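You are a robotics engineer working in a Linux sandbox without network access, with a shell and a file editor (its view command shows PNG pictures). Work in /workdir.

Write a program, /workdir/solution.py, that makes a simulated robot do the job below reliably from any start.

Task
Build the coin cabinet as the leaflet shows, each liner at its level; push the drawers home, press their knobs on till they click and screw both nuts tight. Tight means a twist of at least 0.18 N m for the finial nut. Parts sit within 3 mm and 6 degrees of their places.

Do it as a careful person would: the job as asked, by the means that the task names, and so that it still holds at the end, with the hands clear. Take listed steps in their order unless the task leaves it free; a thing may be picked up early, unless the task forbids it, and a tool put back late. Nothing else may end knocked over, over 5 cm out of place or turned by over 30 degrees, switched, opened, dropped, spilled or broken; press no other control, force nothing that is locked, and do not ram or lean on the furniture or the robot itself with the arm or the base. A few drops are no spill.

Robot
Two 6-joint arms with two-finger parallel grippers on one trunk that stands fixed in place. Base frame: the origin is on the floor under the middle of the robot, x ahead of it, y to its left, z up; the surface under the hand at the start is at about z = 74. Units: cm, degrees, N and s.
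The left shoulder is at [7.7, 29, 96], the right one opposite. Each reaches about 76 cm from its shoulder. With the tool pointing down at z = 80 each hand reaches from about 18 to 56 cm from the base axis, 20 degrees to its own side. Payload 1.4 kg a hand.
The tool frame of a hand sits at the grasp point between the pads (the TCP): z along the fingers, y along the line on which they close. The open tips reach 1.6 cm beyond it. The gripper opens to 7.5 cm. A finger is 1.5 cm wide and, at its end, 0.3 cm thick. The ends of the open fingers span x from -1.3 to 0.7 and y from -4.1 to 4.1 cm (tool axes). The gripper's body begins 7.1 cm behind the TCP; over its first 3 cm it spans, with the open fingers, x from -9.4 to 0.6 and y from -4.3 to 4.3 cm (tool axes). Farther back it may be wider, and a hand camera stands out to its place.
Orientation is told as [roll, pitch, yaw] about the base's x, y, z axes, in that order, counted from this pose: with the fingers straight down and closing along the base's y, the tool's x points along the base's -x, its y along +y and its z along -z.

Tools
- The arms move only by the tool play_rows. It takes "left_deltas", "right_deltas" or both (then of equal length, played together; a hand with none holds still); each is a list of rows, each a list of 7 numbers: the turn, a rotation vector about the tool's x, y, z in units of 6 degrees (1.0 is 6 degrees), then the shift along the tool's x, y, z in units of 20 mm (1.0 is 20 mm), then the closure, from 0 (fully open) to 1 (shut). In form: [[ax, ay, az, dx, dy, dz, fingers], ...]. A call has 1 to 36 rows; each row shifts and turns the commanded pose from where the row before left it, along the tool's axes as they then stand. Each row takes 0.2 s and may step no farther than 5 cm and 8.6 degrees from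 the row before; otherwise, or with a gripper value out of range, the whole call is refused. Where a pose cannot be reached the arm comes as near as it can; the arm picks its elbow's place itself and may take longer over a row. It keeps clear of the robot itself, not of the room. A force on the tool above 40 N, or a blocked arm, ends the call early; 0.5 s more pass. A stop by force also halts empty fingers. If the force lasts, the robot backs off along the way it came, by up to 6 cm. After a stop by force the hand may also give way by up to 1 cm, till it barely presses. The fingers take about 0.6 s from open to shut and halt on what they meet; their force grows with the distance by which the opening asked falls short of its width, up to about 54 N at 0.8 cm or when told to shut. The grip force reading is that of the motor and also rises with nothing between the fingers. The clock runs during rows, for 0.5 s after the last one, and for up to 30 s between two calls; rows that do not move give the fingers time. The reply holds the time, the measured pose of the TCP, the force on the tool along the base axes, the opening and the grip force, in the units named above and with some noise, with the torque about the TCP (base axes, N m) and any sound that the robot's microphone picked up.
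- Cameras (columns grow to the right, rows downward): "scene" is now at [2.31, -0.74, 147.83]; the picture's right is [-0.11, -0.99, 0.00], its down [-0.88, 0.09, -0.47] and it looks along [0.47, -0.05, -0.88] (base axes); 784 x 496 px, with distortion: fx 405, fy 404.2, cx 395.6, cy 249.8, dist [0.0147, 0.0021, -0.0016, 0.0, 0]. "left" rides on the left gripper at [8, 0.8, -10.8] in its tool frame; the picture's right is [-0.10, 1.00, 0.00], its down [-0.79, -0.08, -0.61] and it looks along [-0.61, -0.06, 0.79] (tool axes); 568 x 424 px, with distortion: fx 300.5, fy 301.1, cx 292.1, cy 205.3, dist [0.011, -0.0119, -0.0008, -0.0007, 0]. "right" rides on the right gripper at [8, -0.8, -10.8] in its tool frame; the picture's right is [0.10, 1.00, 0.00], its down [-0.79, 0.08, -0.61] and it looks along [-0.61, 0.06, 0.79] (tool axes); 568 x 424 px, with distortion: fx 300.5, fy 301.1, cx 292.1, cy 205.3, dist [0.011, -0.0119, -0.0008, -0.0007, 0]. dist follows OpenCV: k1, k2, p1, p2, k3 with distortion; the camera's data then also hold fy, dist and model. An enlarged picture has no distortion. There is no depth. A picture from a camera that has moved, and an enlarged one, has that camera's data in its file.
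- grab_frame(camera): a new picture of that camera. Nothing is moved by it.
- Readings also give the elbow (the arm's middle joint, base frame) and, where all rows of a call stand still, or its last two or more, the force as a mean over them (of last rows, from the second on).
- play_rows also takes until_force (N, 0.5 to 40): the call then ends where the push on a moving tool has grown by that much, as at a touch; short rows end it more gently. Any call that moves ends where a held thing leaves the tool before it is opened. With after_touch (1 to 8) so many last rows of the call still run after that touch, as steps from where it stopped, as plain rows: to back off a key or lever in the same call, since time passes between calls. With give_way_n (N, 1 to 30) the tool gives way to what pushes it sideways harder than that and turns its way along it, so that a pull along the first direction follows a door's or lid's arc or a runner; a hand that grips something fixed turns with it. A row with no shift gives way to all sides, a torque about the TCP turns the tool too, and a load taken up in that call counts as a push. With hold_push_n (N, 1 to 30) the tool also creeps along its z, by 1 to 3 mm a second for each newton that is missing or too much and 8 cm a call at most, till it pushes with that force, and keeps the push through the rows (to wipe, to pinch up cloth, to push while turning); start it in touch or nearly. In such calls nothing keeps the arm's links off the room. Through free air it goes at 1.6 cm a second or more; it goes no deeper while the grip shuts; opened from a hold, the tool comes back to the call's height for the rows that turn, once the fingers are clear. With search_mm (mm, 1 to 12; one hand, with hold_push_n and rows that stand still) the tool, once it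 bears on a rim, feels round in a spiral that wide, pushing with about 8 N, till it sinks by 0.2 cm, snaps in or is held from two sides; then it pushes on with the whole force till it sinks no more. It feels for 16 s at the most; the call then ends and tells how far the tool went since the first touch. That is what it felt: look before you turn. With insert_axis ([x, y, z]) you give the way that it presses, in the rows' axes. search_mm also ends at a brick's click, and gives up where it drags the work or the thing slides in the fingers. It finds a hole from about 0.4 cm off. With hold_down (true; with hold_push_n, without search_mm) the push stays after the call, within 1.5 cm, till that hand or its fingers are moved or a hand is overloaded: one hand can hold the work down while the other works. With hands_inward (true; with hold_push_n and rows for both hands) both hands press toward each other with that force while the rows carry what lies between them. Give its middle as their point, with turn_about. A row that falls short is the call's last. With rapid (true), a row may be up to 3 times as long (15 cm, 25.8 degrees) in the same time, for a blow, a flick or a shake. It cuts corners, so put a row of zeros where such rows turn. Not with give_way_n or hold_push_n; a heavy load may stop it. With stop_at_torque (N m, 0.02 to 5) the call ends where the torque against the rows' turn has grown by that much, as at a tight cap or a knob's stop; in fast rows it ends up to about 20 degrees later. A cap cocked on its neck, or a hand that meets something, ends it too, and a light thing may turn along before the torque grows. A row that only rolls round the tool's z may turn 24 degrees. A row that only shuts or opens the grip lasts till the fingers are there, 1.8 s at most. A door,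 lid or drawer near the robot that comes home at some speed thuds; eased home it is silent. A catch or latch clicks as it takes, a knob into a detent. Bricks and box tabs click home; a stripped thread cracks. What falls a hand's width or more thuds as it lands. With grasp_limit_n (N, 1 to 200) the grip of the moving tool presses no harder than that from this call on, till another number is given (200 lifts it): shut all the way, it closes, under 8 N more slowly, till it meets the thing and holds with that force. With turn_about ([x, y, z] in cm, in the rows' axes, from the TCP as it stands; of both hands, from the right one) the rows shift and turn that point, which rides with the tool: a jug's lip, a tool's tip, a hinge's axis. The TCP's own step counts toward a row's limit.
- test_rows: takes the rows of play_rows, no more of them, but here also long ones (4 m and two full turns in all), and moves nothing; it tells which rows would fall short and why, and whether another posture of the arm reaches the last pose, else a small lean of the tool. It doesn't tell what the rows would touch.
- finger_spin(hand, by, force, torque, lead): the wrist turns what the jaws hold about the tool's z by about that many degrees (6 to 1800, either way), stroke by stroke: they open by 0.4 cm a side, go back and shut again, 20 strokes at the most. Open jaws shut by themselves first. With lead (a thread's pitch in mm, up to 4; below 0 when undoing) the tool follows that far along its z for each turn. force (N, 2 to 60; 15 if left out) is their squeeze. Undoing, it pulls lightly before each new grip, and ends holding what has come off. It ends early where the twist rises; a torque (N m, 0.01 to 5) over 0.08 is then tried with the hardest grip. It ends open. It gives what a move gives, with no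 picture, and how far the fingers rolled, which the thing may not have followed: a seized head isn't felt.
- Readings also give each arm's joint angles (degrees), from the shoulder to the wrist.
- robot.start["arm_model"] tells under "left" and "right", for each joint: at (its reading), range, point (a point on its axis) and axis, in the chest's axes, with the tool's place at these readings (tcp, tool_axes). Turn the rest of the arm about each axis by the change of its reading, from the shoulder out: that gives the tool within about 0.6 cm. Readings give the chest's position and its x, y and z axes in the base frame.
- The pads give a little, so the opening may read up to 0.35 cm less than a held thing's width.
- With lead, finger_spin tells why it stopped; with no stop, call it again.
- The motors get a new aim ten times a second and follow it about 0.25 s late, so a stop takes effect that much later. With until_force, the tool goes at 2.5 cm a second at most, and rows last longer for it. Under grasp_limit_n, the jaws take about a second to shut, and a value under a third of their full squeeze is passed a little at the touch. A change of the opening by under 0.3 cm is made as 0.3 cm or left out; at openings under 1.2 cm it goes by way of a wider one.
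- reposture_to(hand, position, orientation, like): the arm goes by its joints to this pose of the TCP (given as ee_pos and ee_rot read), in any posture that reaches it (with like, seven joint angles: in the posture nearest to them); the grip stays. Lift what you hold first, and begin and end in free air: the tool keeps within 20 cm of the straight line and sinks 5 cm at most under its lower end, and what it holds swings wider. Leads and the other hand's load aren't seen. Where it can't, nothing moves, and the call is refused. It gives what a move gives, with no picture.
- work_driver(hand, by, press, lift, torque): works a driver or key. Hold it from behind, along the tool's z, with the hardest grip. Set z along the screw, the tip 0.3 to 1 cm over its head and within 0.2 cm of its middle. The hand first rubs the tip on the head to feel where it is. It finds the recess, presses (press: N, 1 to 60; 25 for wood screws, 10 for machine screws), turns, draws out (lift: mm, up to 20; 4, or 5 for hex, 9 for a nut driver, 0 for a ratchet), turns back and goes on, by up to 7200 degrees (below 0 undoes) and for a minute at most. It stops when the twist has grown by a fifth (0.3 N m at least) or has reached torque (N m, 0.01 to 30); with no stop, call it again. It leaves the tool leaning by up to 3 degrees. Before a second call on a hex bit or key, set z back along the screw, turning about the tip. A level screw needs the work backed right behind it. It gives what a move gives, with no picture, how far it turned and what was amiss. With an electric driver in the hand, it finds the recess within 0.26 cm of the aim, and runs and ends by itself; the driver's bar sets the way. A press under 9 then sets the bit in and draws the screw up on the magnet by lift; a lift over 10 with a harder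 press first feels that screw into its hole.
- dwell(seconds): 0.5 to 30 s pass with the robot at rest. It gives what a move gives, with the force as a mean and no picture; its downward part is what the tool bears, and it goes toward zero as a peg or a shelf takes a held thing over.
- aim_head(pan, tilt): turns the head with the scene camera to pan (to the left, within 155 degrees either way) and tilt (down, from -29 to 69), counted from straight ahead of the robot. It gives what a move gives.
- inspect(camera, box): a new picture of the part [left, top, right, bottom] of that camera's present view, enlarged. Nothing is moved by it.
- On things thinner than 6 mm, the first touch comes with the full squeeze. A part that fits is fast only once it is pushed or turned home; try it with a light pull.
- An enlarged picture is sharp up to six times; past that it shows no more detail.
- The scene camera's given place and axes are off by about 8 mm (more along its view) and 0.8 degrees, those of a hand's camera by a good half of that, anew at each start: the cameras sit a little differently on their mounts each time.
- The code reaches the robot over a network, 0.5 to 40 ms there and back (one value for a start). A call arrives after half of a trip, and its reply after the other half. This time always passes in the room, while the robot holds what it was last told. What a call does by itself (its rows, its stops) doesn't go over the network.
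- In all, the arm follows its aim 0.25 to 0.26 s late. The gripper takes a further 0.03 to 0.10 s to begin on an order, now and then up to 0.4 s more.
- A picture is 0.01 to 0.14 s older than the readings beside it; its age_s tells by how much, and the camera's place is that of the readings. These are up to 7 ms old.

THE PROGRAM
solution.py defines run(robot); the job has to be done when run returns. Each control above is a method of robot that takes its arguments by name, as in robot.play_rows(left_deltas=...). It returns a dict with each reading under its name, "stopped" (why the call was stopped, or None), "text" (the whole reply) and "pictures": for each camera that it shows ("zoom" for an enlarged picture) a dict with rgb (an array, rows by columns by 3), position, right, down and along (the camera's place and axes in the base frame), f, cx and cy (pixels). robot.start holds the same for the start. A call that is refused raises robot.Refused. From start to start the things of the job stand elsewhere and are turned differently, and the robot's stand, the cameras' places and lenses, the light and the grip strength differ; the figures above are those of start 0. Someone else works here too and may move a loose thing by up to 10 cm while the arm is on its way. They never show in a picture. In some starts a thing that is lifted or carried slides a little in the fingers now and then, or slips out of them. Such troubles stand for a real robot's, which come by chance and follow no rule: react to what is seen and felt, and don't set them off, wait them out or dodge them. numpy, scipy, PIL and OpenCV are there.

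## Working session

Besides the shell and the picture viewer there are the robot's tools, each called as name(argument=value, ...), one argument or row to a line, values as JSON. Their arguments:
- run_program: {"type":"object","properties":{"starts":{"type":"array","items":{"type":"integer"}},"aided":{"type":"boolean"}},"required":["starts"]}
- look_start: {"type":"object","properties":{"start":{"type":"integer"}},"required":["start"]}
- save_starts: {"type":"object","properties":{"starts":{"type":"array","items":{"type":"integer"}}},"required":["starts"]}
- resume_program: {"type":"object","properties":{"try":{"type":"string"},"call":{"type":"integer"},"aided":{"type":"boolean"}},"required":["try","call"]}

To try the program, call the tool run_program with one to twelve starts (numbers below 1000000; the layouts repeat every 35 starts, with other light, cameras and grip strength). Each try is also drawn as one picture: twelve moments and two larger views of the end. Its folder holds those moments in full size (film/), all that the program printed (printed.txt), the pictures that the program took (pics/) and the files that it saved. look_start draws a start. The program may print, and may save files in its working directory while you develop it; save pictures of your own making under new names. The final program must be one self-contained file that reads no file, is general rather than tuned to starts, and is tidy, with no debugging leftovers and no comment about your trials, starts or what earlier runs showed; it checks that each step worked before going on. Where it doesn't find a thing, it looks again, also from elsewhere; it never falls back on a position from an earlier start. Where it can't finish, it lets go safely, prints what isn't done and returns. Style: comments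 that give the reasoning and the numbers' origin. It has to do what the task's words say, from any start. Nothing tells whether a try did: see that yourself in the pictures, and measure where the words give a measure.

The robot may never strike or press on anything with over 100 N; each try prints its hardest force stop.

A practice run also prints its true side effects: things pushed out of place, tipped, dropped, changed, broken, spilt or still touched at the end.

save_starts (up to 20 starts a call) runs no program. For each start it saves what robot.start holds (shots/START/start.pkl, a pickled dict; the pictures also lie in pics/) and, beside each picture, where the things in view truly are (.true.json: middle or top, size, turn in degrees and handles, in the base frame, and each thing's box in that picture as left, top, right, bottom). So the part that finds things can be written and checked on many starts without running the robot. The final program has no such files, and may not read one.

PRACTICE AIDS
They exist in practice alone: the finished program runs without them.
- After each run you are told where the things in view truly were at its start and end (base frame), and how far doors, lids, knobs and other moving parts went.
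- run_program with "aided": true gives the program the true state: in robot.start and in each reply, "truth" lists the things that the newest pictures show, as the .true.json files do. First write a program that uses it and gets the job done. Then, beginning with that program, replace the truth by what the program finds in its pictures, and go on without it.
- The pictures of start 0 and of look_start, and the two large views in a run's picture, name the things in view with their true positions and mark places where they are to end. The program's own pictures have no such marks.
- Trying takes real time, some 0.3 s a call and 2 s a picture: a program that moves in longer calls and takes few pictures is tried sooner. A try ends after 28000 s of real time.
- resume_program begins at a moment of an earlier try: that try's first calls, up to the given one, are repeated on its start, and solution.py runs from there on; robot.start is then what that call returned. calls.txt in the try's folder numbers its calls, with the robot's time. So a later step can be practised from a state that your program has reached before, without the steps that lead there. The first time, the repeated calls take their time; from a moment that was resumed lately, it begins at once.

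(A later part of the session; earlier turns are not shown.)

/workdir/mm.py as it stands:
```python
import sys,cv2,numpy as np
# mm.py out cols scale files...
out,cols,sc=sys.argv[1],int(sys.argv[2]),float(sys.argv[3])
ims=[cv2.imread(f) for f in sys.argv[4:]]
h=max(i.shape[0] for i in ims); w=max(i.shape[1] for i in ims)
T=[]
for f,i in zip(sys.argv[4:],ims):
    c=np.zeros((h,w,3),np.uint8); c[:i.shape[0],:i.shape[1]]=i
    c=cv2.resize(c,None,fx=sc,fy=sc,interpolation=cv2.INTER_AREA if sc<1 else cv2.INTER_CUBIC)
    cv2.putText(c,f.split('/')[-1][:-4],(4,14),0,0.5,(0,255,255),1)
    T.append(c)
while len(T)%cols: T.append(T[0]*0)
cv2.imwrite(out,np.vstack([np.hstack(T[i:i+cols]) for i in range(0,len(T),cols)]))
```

View /workdir/v/a.png

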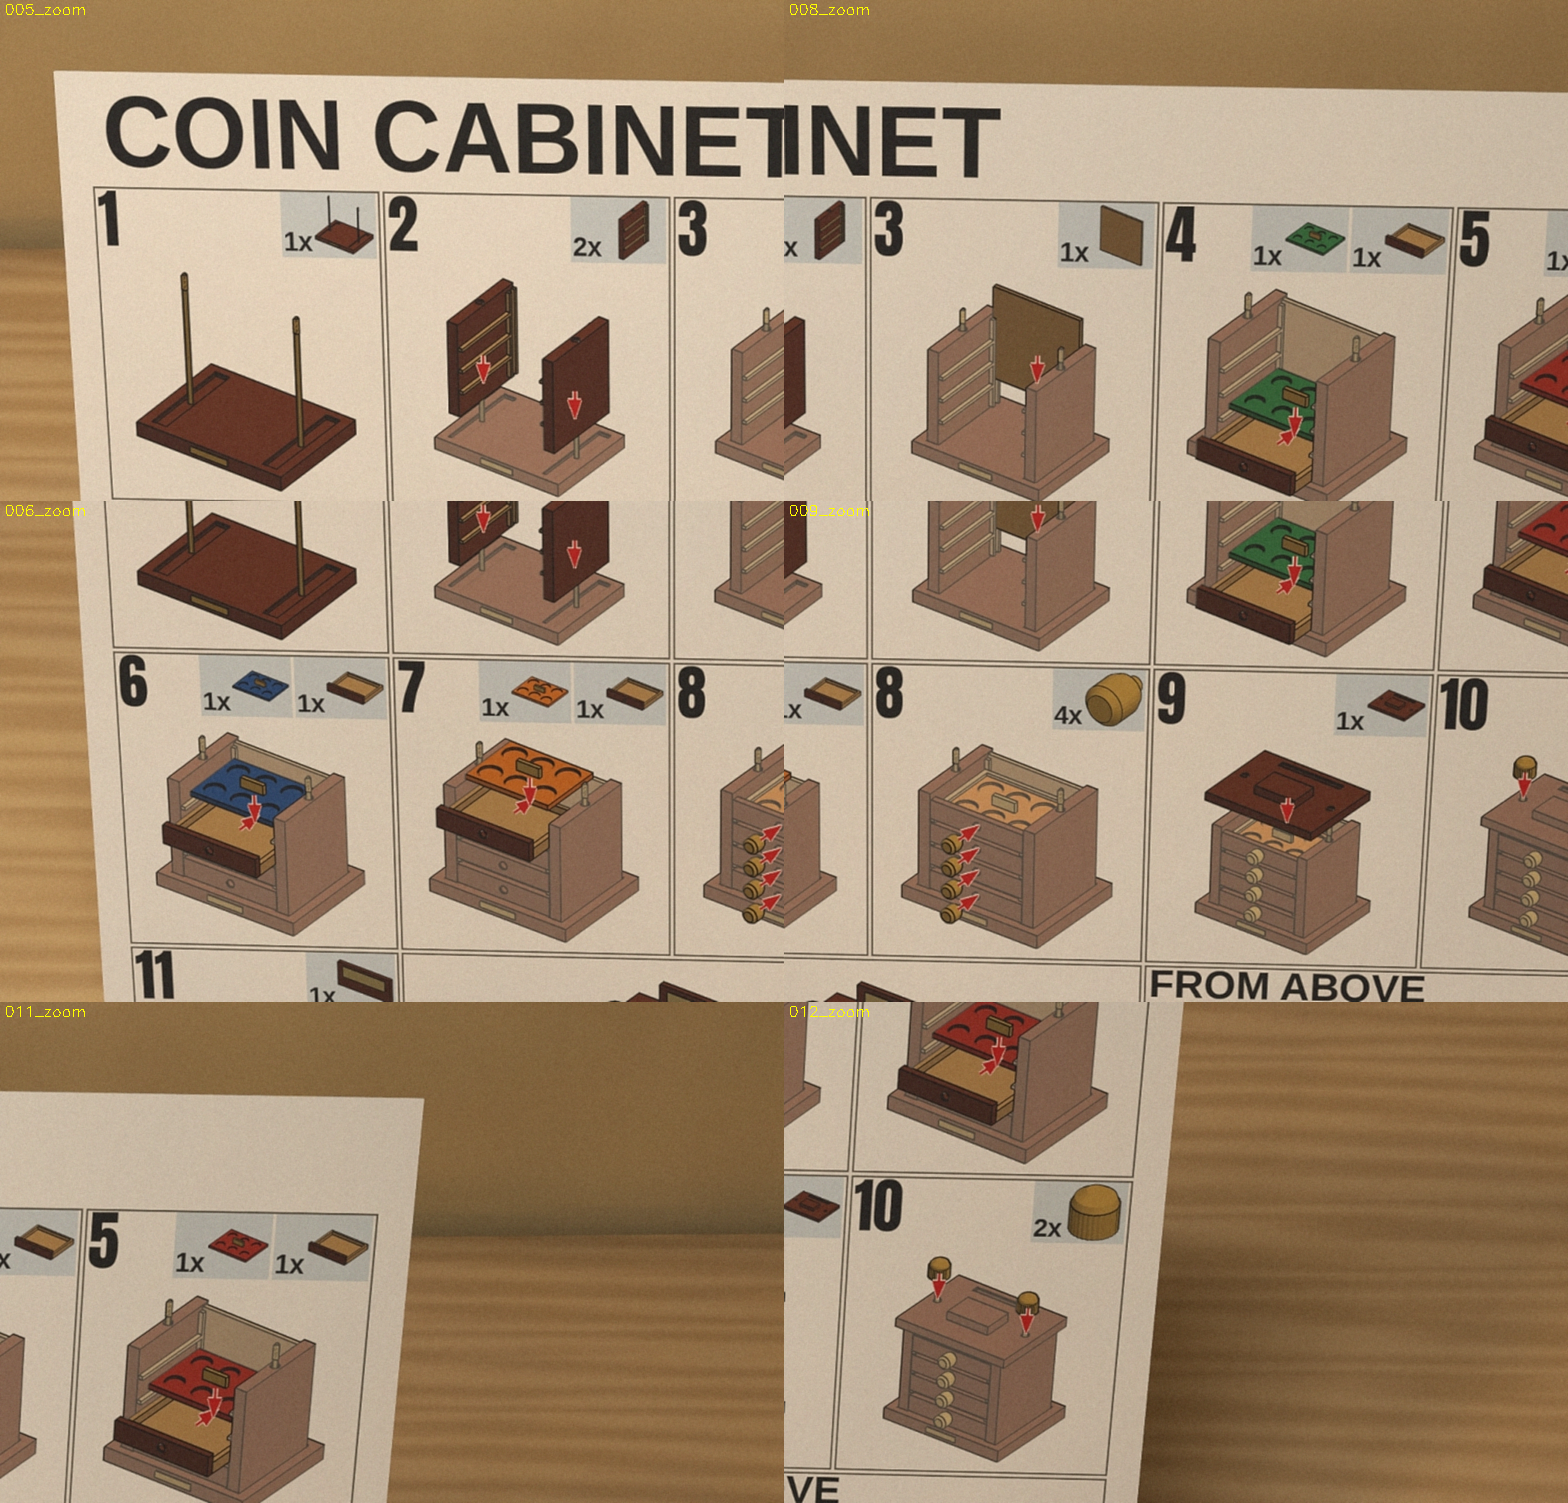

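View /workdir/v/b.png

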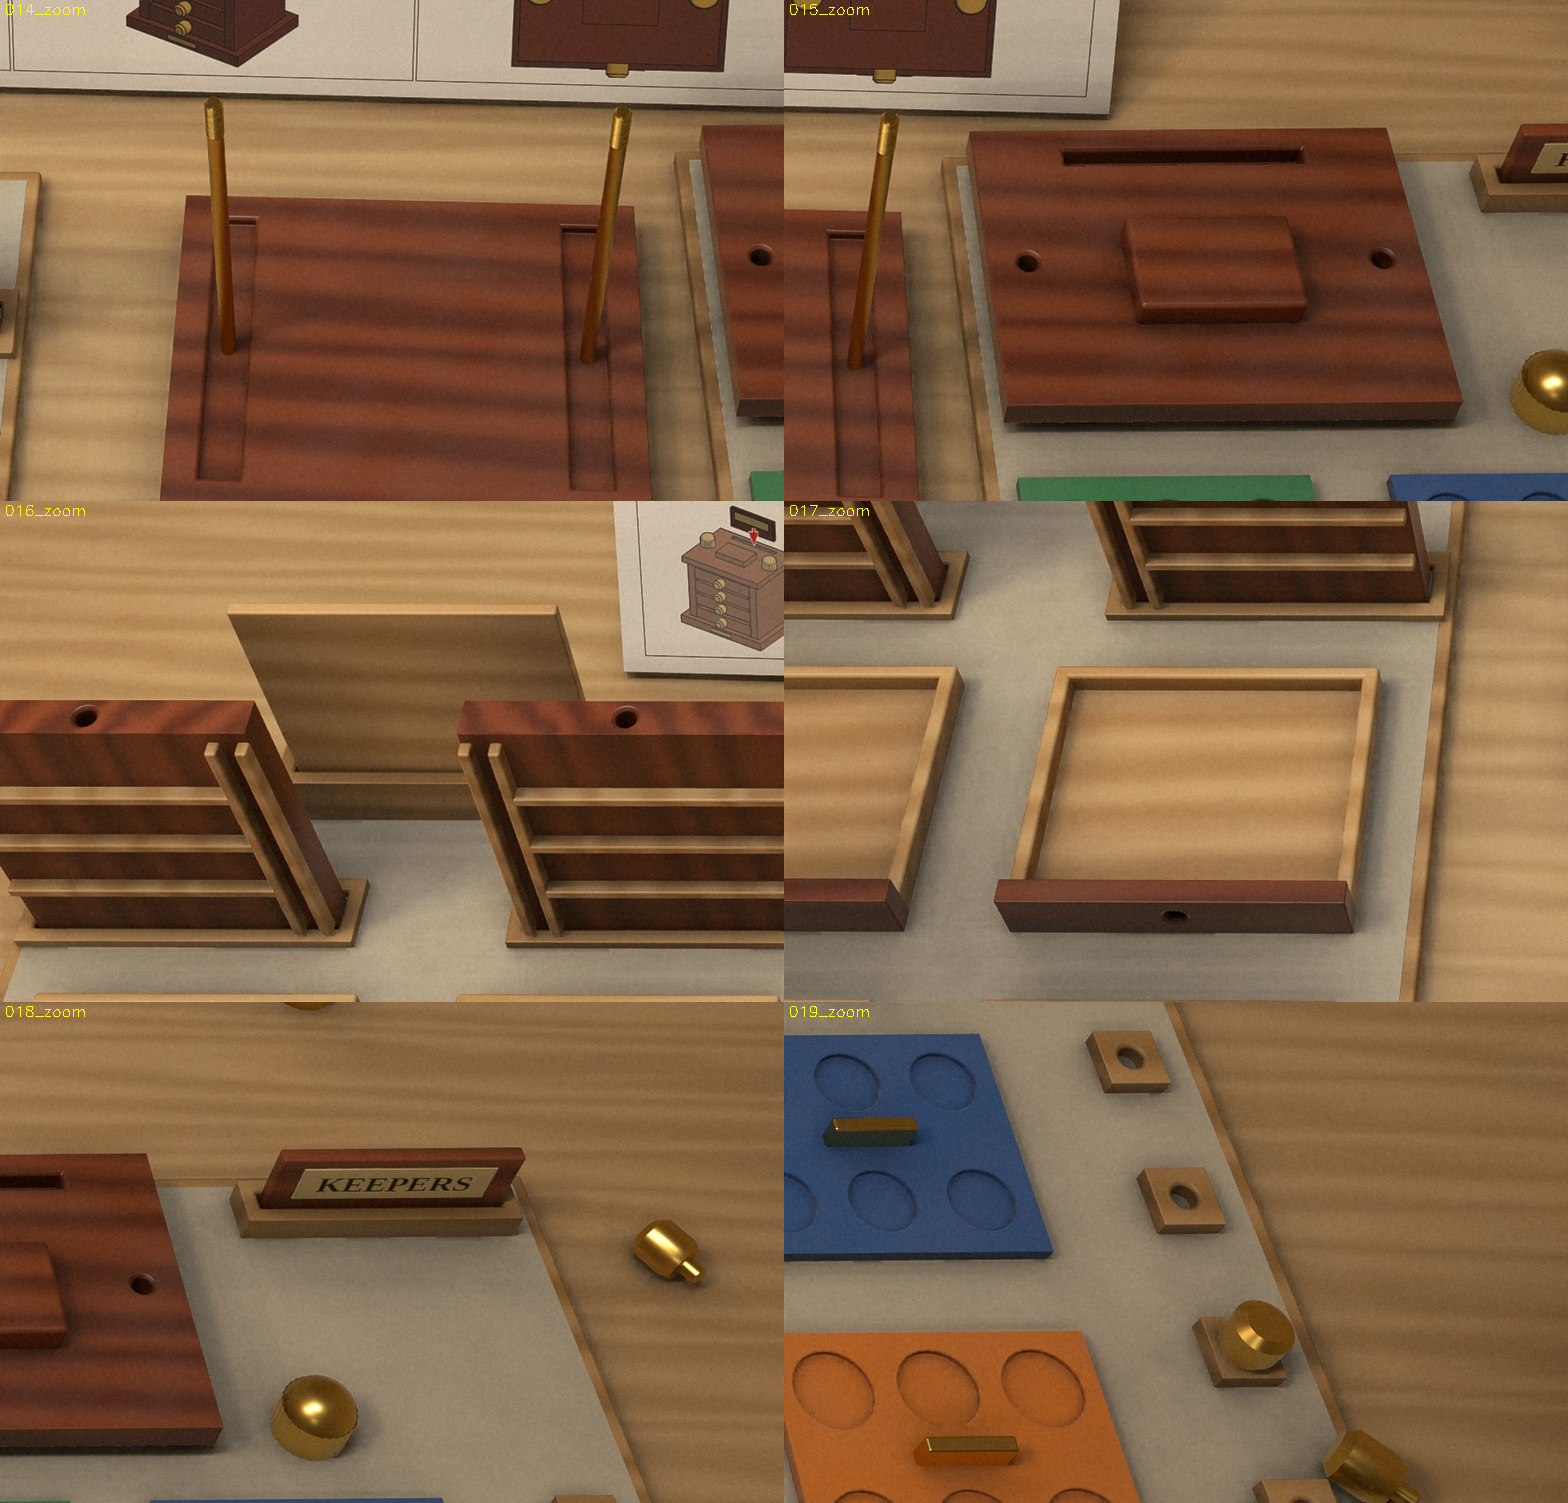

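```bash
cd /workdir; mkdir -p dev; cat > dev/ex.py <<'E'
import numpy as np, cv2, pickle, os, time
from scipy.spatial.transform import Rotation as Ro
np.set_printoptions(precision=2,suppress=True,linewidth=160)
R0=np.diag([-1.,1,-1])
def Rof(rpy): return Ro.from_euler('xyz',rpy,degrees=True).as_matrix()@R0
def rpy(R): return Ro.from_matrix(R@R0).as_euler('xyz',degrees=True)
class X:
    def __init__(s,robot):
        s.r=robot; s.last=robot.start; s.cmd={h:s.pose(h) for h in('left','right')}; s.g={'left':0,'right':0}; s.log=[]
    def pose(s,h): return np.array(s.last[h+'_ee_pos']),Rof(s.last[h+'_ee_rot'])
    def go(s,h,p,R,g=None,step=3.,ang=7.,hold=0,**k):
        if g is not None: s.g[h]=g
        if np.shape(R)==(3,): R=Rof(R)
        p=np.array(p,float); p0,Ra=s.cmd[h]
        rv=Ro.from_matrix(Ra.T@R).as_rotvec()
        n=int(max(1,np.ceil(np.linalg.norm(p-p0)/step),np.ceil(np.degrees(np.linalg.norm(rv))/ang)))
        rows=[]
        for i in range(n):
            Ri=Ra@Ro.from_rotvec(rv*i/n).as_matrix()
            rows.append([*(np.degrees(rv)/n/6),*(Ri.T@(p-p0)/n/2),s.g[h]])
        rows+=[[0]*6+[s.g[h]]]*hold
        t=time.time()
        for i in range(0,len(rows),36):
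            s.last=s.r.play_rows(**{h+'_deltas':[[float(v) for v in r] for r in rows[i:i+36]]},**k)
        s.cmd[h]=(p,R); q,Q=s.pose(h)
        print(h,'cmd',p,rpy(R),'err',q-p,np.degrees(Ro.from_matrix(Q@R.T).as_rotvec()),'F',s.last[h+'_wrist_force'],'open',s.last[h+'_opening'],s.last['stopped'],'rows',len(rows),'t',s.last['t'],'real %.1f'%(time.time()-t))
    def pic(s,cam,box=None,tag=''):
        t=time.time()
        r=s.r.grab_frame(camera=cam) if box is None else s.r.inspect(camera=cam,box=[int(b) for b in box])
        p=r['pictures'][cam if box is None else 'zoom']
        s.log.append(dict(cam=cam,tag=tag,pic=p,read={k:v for k,v in s.last.items() if k!='pictures'},truth=r.get('truth')))
        print('pic',len(s.log)-1,cam,tag,p['rgb'].shape,'real %.1f'%(time.time()-t))
        return p
    def save(s): pickle.dump((s.r.start,s.log),open('log.pkl','wb'))
def pr(p,X):
    d=np.array(X)-p['position']; z=d@p['along']
    return np.array([p['cx']+p['f']*(d@p['right'])/z,p['cy']+p['f']*(d@p['down'])/z])
E
cat dev/ex.py > solution.py; cat >> solution.py <<'E'
def run(robot):
    x=X(robot)
    x.go('left',[31,12,100],[0,0,0])
    for i in range(3): x.go('left',[31,12,100],[0,0,0])
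    for i in range(10): x.go('left',[31+0.05*(i+1),12,100],[0,0,0])
    for i in range(10): x.go('left',[31.5,12+0.05*(i+1),100],[0,0,0])
    for i in range(10): x.go('left',[31.5,12.5,100-0.05*(i+1)],[0,0,0])
    for i in range(10): x.go('left',[31.5,12.5,99.5+0.05*(i+1)],[0,0,0])
    for i in range(6): x.go('left',[31.5,12.5,100],[0,0,0.3*(i+1)])
    x.go('left',[31,12,100],[0,0,0])
    print(robot.test_rows(left_deltas=[[0,0,0,-20,0,0,0]]))
    # gripper seen by the right hand's camera and the scene camera
    x.last=robot.aim_head(pan=0,tilt=50)
    x.go('right',[36,-14,104],[0,0,90])
    x.go('right',[36,-14,104],Ro.from_euler('x',45,degrees=True).as_matrix()@Rof([0,0,90]))
    x.go('left',[36,10,98],[0,0,0])
    x.pic('right',tag='grip side'); p=x.pic('scene'); x.pic('left',tag='open')
    x.go('left',[36,10,98],[0,0,-45]); x.pic('right')
    x.go('left',[36,10,98],[0,0,-90]); x.pic('right')
    x.go('left',[36,10,98],[0,0,-90],g=1,hold=4); x.pic('right'); x.pic('left',tag='shut')
    x.go('left',[36,10,98],[0,0,-90],g=0.5,hold=4); x.pic('left',tag='half'); x.pic('left',box=[0,0,568,424]); x.pic('left',box=[200,100,400,250])
    x.go('left',[36,10,98],[0,0,0],g=1,hold=4); x.pic('right')
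    x.go('left',[36,10,98],[0,0,60],g=0,hold=4); x.pic('right')
    x.save()
E
```

```text
(no output)
```

run_program(
  starts=[0],
  aided=true,
)

```text
start 0: the program ran to its end; ended at 59 s after 74 calls; force stops 0; side effects: none; picture: runs/005_start0/film.png
truly, at the start (base frame, cm): cabinet plinth middle [51.1, -2.7, 82.0], turned -92.0 degrees; cabinet side middle [52.9, 35.8, 80.8], turned 179.0 degrees; cabinet side middle [52.6, 17.8, 80.8], turned 179.0 degrees; cabinet back middle [58.2, 26.8, 80.5], turned -91.0 degrees; coin drawer middle [31.9, 34.6, 75.9], turned -91.0 degrees; dime liner middle [42.1, -19.7, 75.7], turned -90.0 degrees; coin drawer middle [31.7, 19.6, 75.9], turned -91.0 degrees; cent liner middle [28.6, -13.6, 75.7], turned -116.0 degrees; coin drawer middle [44.3, 34.5, 75.9], turned -91.0 degrees; nickel liner middle [42.1, -32.7, 75.7], turned -90.0 degrees; coin drawer middle [44.1, 19.5, 75.9], turned -91.0 degrees; quarter liner middle [31.3, -32.7, 75.7], turned -90.0 degrees; cabinet top middle [54.3, -22.3, 76.8], turned -90.0 degrees; name board middle [58.7, -39.0, 76.8], turned -90.0 degrees; drawer knob middle [30.6, -45.1, 75.7], turned -134.0 degrees; drawer knob middle [34.7, -42.7, 76.1], turned -90.0 degrees
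truly, at the end (base frame, cm): cabinet plinth middle [51.1, -2.7, 82.0], turned -92.0 degrees; cabinet side middle [52.9, 35.8, 80.8], turned 179.0 degrees; cabinet side middle [52.6, 17.8, 80.8], turned 179.0 degrees; cabinet back middle [58.2, 26.8, 80.5], turned -91.0 degrees; coin drawer middle [31.9, 34.6, 75.9], turned -91.0 degrees; dime liner middle [42.1, -19.7, 75.7], turned -90.0 degrees; coin drawer middle [31.7, 19.6, 75.9], turned -91.0 degrees; cent liner middle [28.6, -13.6, 75.7], turned -116.0 degrees; coin drawer middle [44.3, 34.5, 75.9], turned -91.0 degrees; nickel liner middle [42.1, -32.7, 75.7], turned -90.0 degrees; coin drawer middle [44.1, 19.5, 75.9], turned -91.0 degrees; quarter liner middle [31.3, -32.7, 75.7], turned -90.0 degrees; cabinet top middle [54.3, -22.3, 76.8], turned -90.0 degrees; name board middle [58.7, -39.0, 76.8], turned -90.0 degrees; drawer knob middle [30.6, -45.1, 75.7], turned -134.0 degrees; drawer knob middle [34.7, -42.7, 76.1], turned -90.0 degrees
tre': [44.1, 19.5, 75.9], 'size': [11.5, 2.3, 9.6], 'yaw': -91.0, 'tilt': 90, 'foot_top_z': [74.8, 77.1]}, {'name': 'quarter liner', 'centre': [31.3, -32.7, 75.7], 'size': [10.2, 8.1, 1.8], 'yaw': -90.0, 'tilt': 0, 'foot_top_z': [74.8, 76.6]}, {'name': 'cabinet top', 'centre': [54.3, -22.3, 76.8], 'size': [16.0, 12.2, 2.4], 'yaw': -90.0, 'tilt': 0, 'foot_top_z': [75.6, 78.0]}, {'name': 'name board', 'centre': [58.7, -39.0, 76.8], 'size': [9.0, 0.6, 4.0], 'yaw': -90.0, 'tilt': 0, 'foot_top_z': [74.8, 78.8]}, {'name': 'drawer knob', 'centre': [30.6, -45.1, 75.7], 'size': [1.8, 1.8, 2.5], 'yaw': -134.0, 'tilt': 90, 'foot_top_z': [74.8, 76.6]}, {'name': 'drawer knob', 'centre': [34.7, -42.7, 76.1], 'size': [1.8, 1.8, 2.5], 'yaw': -90.0, 'tilt': 0, 'foot_top_z': [74.8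, 77.3]}], 'pictures': {}}
right cmd [ 36. -14. 104.] [ 0.  0. 90.] err [-2.19 -7.35 -0.95] [  0.32  -0.47 -21.2 ] F [-2.9, -1.0, -0.8] open 7.5 None rows 13 t 40.9 real 0.7
right cmd [ 36. -14. 104.] [  0. -45.  90.] err [-2.25 -7.45 -1.01] [ -0.24  -0.17 -21.21] F [-0.3, 0.3, -0.5] open 7.5 None rows 7 t 42.9 real 0.7
left cmd [36. 10. 98.] [0. 0. 0.] err [0.06 0.06 0.04] [-0.2 -0.   0.4] F [-5.8, 1.5, -2.0] open 7.5 None rows 2 t 43.9 real 0.3
pic 0 right grip side (424, 568, 3) real 0.5
pic 1 scene  (496, 784, 3) real 0.5
pic 2 left open (424, 568, 3) real 0.3
left cmd [36. 10. 98.] [  0.   0. -45.] err [-0.01 -0.03  0.07] [-0.07 -0.07  0.3 ] F [2.9, -0.8, 1.5] open 7.5 None rows 7 t 45.9 real 0.5
pic 3 right  (424, 568, 3) real 0.4
left cmd [36. 10. 98.] [  0.   0. -90.] err [ 0.03 -0.03  0.05] [-0.   0.1  0.1] F [-3.9, 1.7, -2.2] open 7.5 None rows 7 t 48.1 real 0.5
pic 4 right  (424, 568, 3) real 0.3
left cmd [36. 10. 98.] [  0.   0. -90.] err [ 0.02 -0.07  0.09] [-0.1 -0.   0.1] F [-0.8, 0.3, 0.7] open 0.0 None rows 5 t 50.0 real 0.5
pic 5 right  (424, 568, 3) real 0.5
pic 6 left shut (424, 568, 3) real 0.4
left cmd [36. 10. 98.] [  0.   0. -90.] err [ 0.03 -0.06  0.09] [-0.1 -0.   0.1] F [-0.5, 0.3, -0.9] open 3.81 None rows 5 t 51.8 real 0.4
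pic 7 left half (424, 568, 3) real 0.3
pic 8 left  (421, 568, 3) real 0.3
pic 9 left  (421, 568, 3) real 0.3
left cmd [36. 10. 98.] [0. 0. 0.] err [-0.09  0.   -0.03] [ 0.1  0.2 -0.5] F [3.0, -1.5, 0.6] open 0.0 None rows 17 t 55.8 real 1.0
pic 10 right  (424, 568, 3) real 0.6
left cmd [36. 10. 98.] [ 0.  0. 60.] err [ 0.    0.02 -0.04] [ 0.1   0.17 -0.5 ] F [-1.1, -0.7, -0.8] open 7.5 None rows 13 t 58.9 real 0.7
pic 11 right  (424, 568, 3) real 0.4
```

```bash
cd /workdir; D=$(ls -d runs/* | tail -1); echo $D; cut -c1-600 $D/printed.txt; ls $D/pics | grep png
```

```text
runs/005_start0
left cmd [ 31.  12. 100.] [0. 0. 0.] err [ 0.06 -0.01  0.03] [-0.2  0.  -0.4] F [-1.7, 1.3, -1.8] open 7.5 None rows 2 t 1.0 real 0.3
left cmd [ 31.  12. 100.] [0. 0. 0.] err [ 0.05 -0.03  0.03] [-0.2 -0.1 -0.4] F [-1.9, 1.3, -1.7] open 7.5 None rows 1 t 1.7 real 0.2
left cmd [ 31.  12. 100.] [0. 0. 0.] err [ 0.06 -0.03  0.03] [-0.2 -0.1 -0.4] F [-1.0, 0.4, -0.8] open 7.5 None rows 1 t 2.4 real 0.2
left cmd [ 31.  12. 100.] [0. 0. 0.] err [ 0.06 -0.03  0.03] [-0.2 -0.1 -0.4] F [-1.6, 1.4, -1.0] open 7.5 None rows 1 t 3.1 real 0.2
left cmd [ 31.05  12.   100.  ] [0. 0. 0.] err [ 0.01 -0.03  0.04] [-0.2 -0.1 -0.4] F [-0.9, 1.4, -1.1] open 7.5 None rows 1 t 3.9 real 0.2
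left cmd [ 31.1  12.  100. ] [0. 0. 0.] err [ 0.05 -0.04  0.18] [-0.3 -0.1 -0.3] F [-3.1, 1.6, -3.2] open 7.5 None rows 1 t 4.6 real 0.2
left cmd [ 31.15  12.   100.  ] [0. 0. 0.] err [ 0.05 -0.04  0.09] [-0.2  0.  -0.3] F [-2.5, 1.0, -1.3] open 7.5 None rows 1 t 5.3 real 0.2
left cmd [ 31.2  12.  100. ] [0. 0. 0.] err [ 0.   -0.04  0.09] [-0.2  0.  -0.3] F [-2.4, 2.1, -1.2] open 7.5 None rows 1 t 6.0 real 0.4
left cmd [ 31.25  12.   100.  ] [0. 0. 0.] err [-0.03 -0.07  0.04] [-0.1  0.  -0.3] F [-3.0, 1.6, -0.9] open 7.5 None rows 1 t 6.8 real 0.2
left cmd [ 31.3  12.  100. ] [0. 0. 0.] err [ 0.   -0.15  0.08] [-0.2 -0.1 -0.3] F [-3.5, 1.7, -2.1] open 7.5 None rows 1 t 7.5 real 0.2
left cmd [ 31.35  12.   100.  ] [0. 0. 0.] err [ 0.   -0.11  0.03] [-0.2  0.  -0.2] F [-3.2, 1.3, -1.0] open 7.5 None rows 1 t 8.2 real 0.2
left cmd [ 31.4  12.  100. ] [0. 0. 0.] err [-0.05 -0.11  0.03] [-0.2  0.  -0.2] F [-2.9, 1.5, -0.8] open 7.5 None rows 1 t 8.9 real 0.2
left cmd [ 31.45  12.   100.  ] [0. 0. 0.] err [-0.09 -0.1   0.05] [-0.2  0.  -0.2] F [-2.5, 0.4, -1.6] open 7.5 None rows 1 t 9.6 real 0.2
left cmd [ 31.5  12.  100. ] [0. 0. 0.] err [-0.02 -0.09 -0.05] [-0.1  0.1 -0.1] F [-4.2, 1.3, -0.9] open 7.5 None rows 1 t 10.3 real 0.2
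left cmd [ 31.5   12.05 100.  ] [0. 0. 0.] err [ 0.02 -0.12 -0.02] [-0.2  0.  -0.1] F [-2.7, 1.0, -1.4] open 7.5 None rows 1 t 11.1 real 0.3
left cmd [ 31.5  12.1 100. ] [0. 0. 0.] err [ 0.02 -0.08 -0.01] [-0.2  0.   0. ] F [0.4, -2.2, 0.8] open 7.5 None rows 1 t 11.8 real 0.2
left cmd [ 31.5   12.15 100.  ] [0. 0. 0.] err [ 0.02 -0.12 -0.01] [-0.2  0.   0. ] F [0.6, -1.5, 1.0] open 7.5 None rows 1 t 12.5 real 0.2
left cmd [ 31.5  12.2 100. ] [0. 0. 0.] err [ 0.02 -0.17 -0.01] [-0.2  0.   0. ] F [0.9, -0.9, 0.7] open 7.5 None rows 1 t 13.2 real 0.2
left cmd [ 31.5   12.25 100.  ] [0. 0. 0.] err [ 0.02 -0.22 -0.01] [-0.1  0.   0. ] F [1.2, -1.5, 0.5] open 7.5 None rows 1 t 13.9 real 0.2
left cmd [ 31.5  12.3 100. ] [0. 0. 0.] err [-0.04 -0.12 -0.06] [-0.1  0.2  0.1] F [0.9, -1.2, 0.0] open 7.5 None rows 1 t 14.7 real 0.2
left cmd [ 31.5   12.35 100.  ] [0. 0. 0.] err [-0.04 -0.12 -0.11] [-0.1  0.2  0.2] F [2.6, -1.6, 1.1] open 7.5 None rows 1 t 15.4 real 0.2
left cmd [ 31.5  12.4 100. ] [0. 0. 0.] err [-0.15 -0.14 -0.03] [-0.1  0.2  0.2] F [3.4, -1.6, 1.9] open 7.5 None rows 1 t 16.1 real 0.3
left cmd [ 31.5   12.45 100.  ] [0. 0. 0.] err [-0.15 -0.07 -0.07] [-0.   0.3  0.2] F [-1.8, 0.5, -1.6] open 7.5 None rows 1 t 16.8 real 0.2
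left cmd [ 31.5  12.5 100. ] [0. 0. 0.] err [-0.13 -0.11 -0.05] [-0.   0.3  0.2] F [-1.2, -0.5, -1.1] open 7.5 None rows 1 t 17.6 real 0.2
left cmd [31.5  12.5  99.95] [0. 0. 0.] err [-0.05 -0.05 -0.03] [-0.1  0.2  0.2] F [0.7, -1.4, 0.6] open 7.5 None rows 1 t 18.3 real 0.2
left cmd [31.5 12.5 99.9] [0. 0. 0.] err [-0.1  -0.09 -0.11] [-0.   0.3  0.1] F [3.1, -2.1, 1.1] open 7.5 None rows 1 t 19.0 real 0.2
left cmd [31.5  12.5  99.85] [0. 0. 0.] err [-0.04 -0.02 -0.07] [-0.   0.3  0.2] F [3.1, -2.0, 1.0] open 7.5 None rows 1 t 19.7 real 0.2
left cmd [31.5 12.5 99.8] [0. 0. 0.] err [-0.04 -0.02 -0.02] [-0.   0.3  0.2] F [2.5, -2.0, 1.6] open 7.5 None rows 1 t 20.4 real 0.2
left cmd [31.5  12.5  99.75] [0. 0. 0.] err [-0.09 -0.1   0.05] [-0.   0.3  0.1] F [-1.5, 1.0, -1.2] open 7.5 None rows 1 t 21.1 real 0.3
left cmd [31.5 12.5 99.7] [0. 0. 0.] err [-0.08 -0.09  0.1 ] [-0.   0.3  0.1] F [-0.2, 0.4, 0.3] open 7.5 None rows 1 t 21.9 real 0.2
left cmd [31.5  12.5  99.65] [0. 0. 0.] err [-0.04 -0.01  0.03] [-0.   0.3  0.2] F [1.6, -2.0, 1.3] open 7.5 None rows 1 t 22.6 real 0.2
left cmd [31.5 12.5 99.6] [0. 0. 0.] err [-0.1  -0.03  0.03] [-0.   0.3  0.1] F [2.6, -2.2, 1.5] open 7.5 None rows 1 t 23.3 real 0.2
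left cmd [31.5  12.5  99.55] [0. 0. 0.] err [-0.08 -0.05 -0.01] [-0.   0.3  0.1] F [2.1, -2.0, 0.9] open 7.5 None rows 1 t 24.0 real 0.2
left cmd [31.5 12.5 99.5] [0. 0. 0.] err [-0.13 -0.04  0.02] [-0.   0.3  0.1] F [3.4, -2.3, 0.5] open 7.5 None rows 1 t 24.8 real 0.2
left cmd [31.5  12.5  99.55] [0. 0. 0.] err [-0.1  -0.05  0.  ] [-0.   0.3  0.1] F [-1.0, 0.3, -1.2] open 7.5 None rows 1 t 25.5 real 0.2
left cmd [31.5 12.5 99.6] [0. 0. 0.] err [-0.09 -0.05 -0.04] [-0.   0.3  0.1] F [-0.5, -0.7, -0.9] open 7.5 None rows 1 t 26.2 real 0.3
left cmd [31.5  12.5  99.65] [0. 0. 0.] err [-0.11 -0.08 -0.01] [-0.1  0.2  0. ] F [0.1, -0.6, -1.8] open 7.5 None rows 1 t 26.9 real 0.2
left cmd [31.5 12.5 99.7] [0. 0. 0.] err [-0.11 -0.08 -0.05] [-0.1  0.2  0. ] F [0.2, 0.0, -1.0] open 7.5 None rows 1 t 27.6 real 0.2
left cmd [31.5  12.5  99.75] [0. 0. 0.] err [-0.1  -0.09 -0.1 ] [-0.1  0.2  0. ] F [0.0, 0.1, -0.7] open 7.5 None rows 1 t 28.4 real 0.2
left cmd [31.5 12.5 99.8] [0. 0. 0.] err [-0.08 -0.06 -0.05] [-0.1  0.2  0.1] F [-2.3, 0.8, -2.0] open 7.5 None rows 1 t 29.1 real 0.2
left cmd [31.5  12.5  99.85] [0. 0. 0.] err [-0.04 -0.11 -0.08] [-0.2  0.1  0. ] F [0.0, 0.1, -0.1] open 7.5 None rows 1 t 29.8 real 0.2
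left cmd [31.5 12.5 99.9] [0. 0. 0.] err [-0.02 -0.06 -0.06] [-0.1  0.1  0.1] F [-0.9, 0.3, -1.0] open 7.5 None rows 1 t 30.5 real 0.2
left cmd [31.5  12.5  99.95] [0. 0. 0.] err [-0.02 -0.06 -0.1 ] [-0.1  0.1  0.1] F [-0.7, 0.4, -1.4] open 7.5 None rows 1 t 31.2 real 0.3
left cmd [ 31.5  12.5 100. ] [0. 0. 0.] err [-0.03 -0.08 -0.15] [-0.1  0.1  0.1] F [-2.4, 1.9, -2.9] open 7.5 None rows 1 t 32.0 real 0.2
left cmd [ 31.5  12.5 100. ] [0.  0.  0.3] err [-0.01 -0.1  -0.13] [-0.2  0.1 -0.2] F [-0.7, 0.2, -2.0] open 7.5 None rows 1 t 32.7 real 0.2
left cmd [ 31.5  12.5 100. ] [0.  0.  0.6] err [ 0.02 -0.02 -0.09] [-0.2  0.1 -0.2] F [-0.1, 0.9, -0.7] open 7.5 None rows 1 t 33.4 real 0.2
left cmd [ 31.5  12.5 100. ] [0.  0.  0.9] err [ 0.03 -0.04 -0.06] [-0.2 -0.  -0.4] F [-0.7, -0.2, -0.5] open 7.5 None rows 1 t 34.1 real 0.2
left cmd [ 31.5  12.5 100. ] [0.  0.  1.2] err [ 0.03 -0.06 -0.07] [-0.2 -0.  -0.5] F [-1.2, 1.0, -1.3] open 7.5 None rows 1 t 34.9 real 0.2
left cmd [ 31.5  12.5 100. ] [0.  0.  1.5] err [ 0.04  0.01 -0.11] [-0.2  0.1 -0.2] F [2.2, -1.8, 1.3] open 7.5 None rows 1 t 35.6 real 0.2
left cmd [ 31.5  12.5 100. ] [0.  0.  1.8] err [ 0.03  0.01 -0.11] [-0.2   0.09 -0.5 ] F [3.2, -1.8, 0.4] open 7.5 None rows 1 t 36.3 real 0.3
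left cmd [ 31.  12. 100.] [0. 0. 0.] err [ 0.02  0.06 -0.09] [-0.1  0.2  0.1] F [3.9, -2.6, 1.7] open 7.5 None rows 1 t 37.0 real 0.2
{'stopped': None, 'text': 'left hand would fall short: row 1 (row 1: joint 4 at its end (1 is at the shoulder); short by 33.9 cm and 0.0 degrees; no clear posture reaches the last pose from here)', 'left hand would fall short': 'row 1 (row 1: joint 4 at its end (1 is at the shoulder); short by 33.9 cm and 0.0 degrees; no clear posture reaches the last pose from here)', 'truth': [{'name': 'cabinet plinth', 'centre': [51.1, -2.7, 82.0], 'size': [17.0, 13.2, 15.9], 'yaw': -92.0, 'tilt': 0, 'foot_top_z': [74.0, 89.9]}, {'name': 'cabinet side', 'centre': [52.9, 35.8, 80.8], 'size': [1.9, 11.0, 12.0
right cmd [ 36. -14. 104.] [ 0.  0. 90.] err [-2.19 -7.35 -0.95] [  0.32  -0.47 -21.2 ] F [-2.9, -1.0, -0.8] open 7.5 None rows 13 t 40.9 real 0.7
right cmd [ 36. -14. 104.] [  0. -45.  90.] err [-2.25 -7.45 -1.01] [ -0.24  -0.17 -21.21] F [-0.3, 0.3, -0.5] open 7.5 None rows 7 t 42.9 real 0.7
left cmd [36. 10. 98.] [0. 0. 0.] err [0.06 0.06 0.04] [-0.2 -0.   0.4] F [-5.8, 1.5, -2.0] open 7.5 None rows 2 t 43.9 real 0.3
pic 0 right grip side (424, 568, 3) real 0.5
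pic 1 scene  (496, 784, 3) real 0.5
pic 2 left open (424, 568, 3) real 0.3
left cmd [36. 10. 98.] [  0.   0. -45.] err [-0.01 -0.03  0.07] [-0.07 -0.07  0.3 ] F [2.9, -0.8, 1.5] open 7.5 None rows 7 t 45.9 real 0.5
pic 3 right  (424, 568, 3) real 0.4
left cmd [36. 10. 98.] [  0.   0. -90.] err [ 0.03 -0.03  0.05] [-0.   0.1  0.1] F [-3.9, 1.7, -2.2] open 7.5 None rows 7 t 48.1 real 0.5
pic 4 right  (424, 568, 3) real 0.3
left cmd [36. 10. 98.] [  0.   0. -90.] err [ 0.02 -0.07  0.09] [-0.1 -0.   0.1] F [-0.8, 0.3, 0.7] open 0.0 None rows 5 t 50.0 real 0.5
pic 5 right  (424, 568, 3) real 0.5
pic 6 left shut (424, 568, 3) real 0.4
left cmd [36. 10. 98.] [  0.   0. -90.] err [ 0.03 -0.06  0.09] [-0.1 -0.   0.1] F [-0.5, 0.3, -0.9] open 3.81 None rows 5 t 51.8 real 0.4
pic 7 left half (424, 568, 3) real 0.3
pic 8 left  (421, 568, 3) real 0.3
pic 9 left  (421, 568, 3) real 0.3
left cmd [36. 10. 98.] [0. 0. 0.] err [-0.09  0.   -0.03] [ 0.1  0.2 -0.5] F [3.0, -1.5, 0.6] open 0.0 None rows 17 t 55.8 real 1.0
pic 10 right  (424, 568, 3) real 0.6
left cmd [36. 10. 98.] [ 0.  0. 60.] err [ 0.    0.02 -0.04] [ 0.1   0.17 -0.5 ] F [-1.1, -0.7, -0.8] open 7.5 None rows 13 t 58.9 real 0.7
pic 11 right  (424, 568, 3) real 0.4
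000_left.png
000_right.png
000_scene.png
065_right.png
066_scene.png
067_left.png
069_right.png
071_right.png
074_right.png
075_left.png
077_left.png
078_zoom.png
079_zoom.png
082_right.png
084_right.png
```

```bash
cd /workdir; P=runs/005_start0/pics; python3 mm.py v/a.png 3 1 $P/065_right.png $P/069_right.png $P/071_right.png $P/067_left.png $P/075_left.png $P/077_left.png $P/082_right.png $P/084_right.png $P/079_zoom.png; python3 -c "
import pickle
s,l=pickle.load(open('runs/005_start0/log.pkl','rb'))
print(l[0]['read']['text'])"
```

```text
t: 43.9
left_ee_pos: [36.06, 10.06, 98.04]
left_ee_rot: [-0.2, 0.0, 0.4]
left_wrist_force: [-5.8, 1.5, -2.0]
left_torque: [0.01, 0.0, 0.02]
left_opening: 7.5
left_grasp_force: 0.1
left_joint angles: [29.9, 28.7, 0.0, 68.4, 82.7, 89.8, 30.3]
left_elbow: [18.7, 22.69, 119.2]
right_ee_pos: [33.76, -21.43, 102.99]
right_ee_rot: [-0.4, -44.9, 69.1]
right_wrist_force: [-0.7, 0.4, -0.2]
right_torque: [-0.06, 0.0, -0.03]
right_opening: 7.5
right_grasp_force: 0.0
right_joint angles: [1.3, -11.2, 0.0, 108.4, 61.8, 49.4, -59.7]
right_elbow: [2.9, -30.09, 121.9]
left joints allow a turn about the tool's z of: [150.0, -90.0]
chest position: [0.01, -0.01, 95.99]
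chest axes: [[1.0, 0.0, 0.0], [0.0, 1.0, 0.0], [0.0, 0.0, 1.0]]
head pan, tilt: [0.1, 49.9]
```

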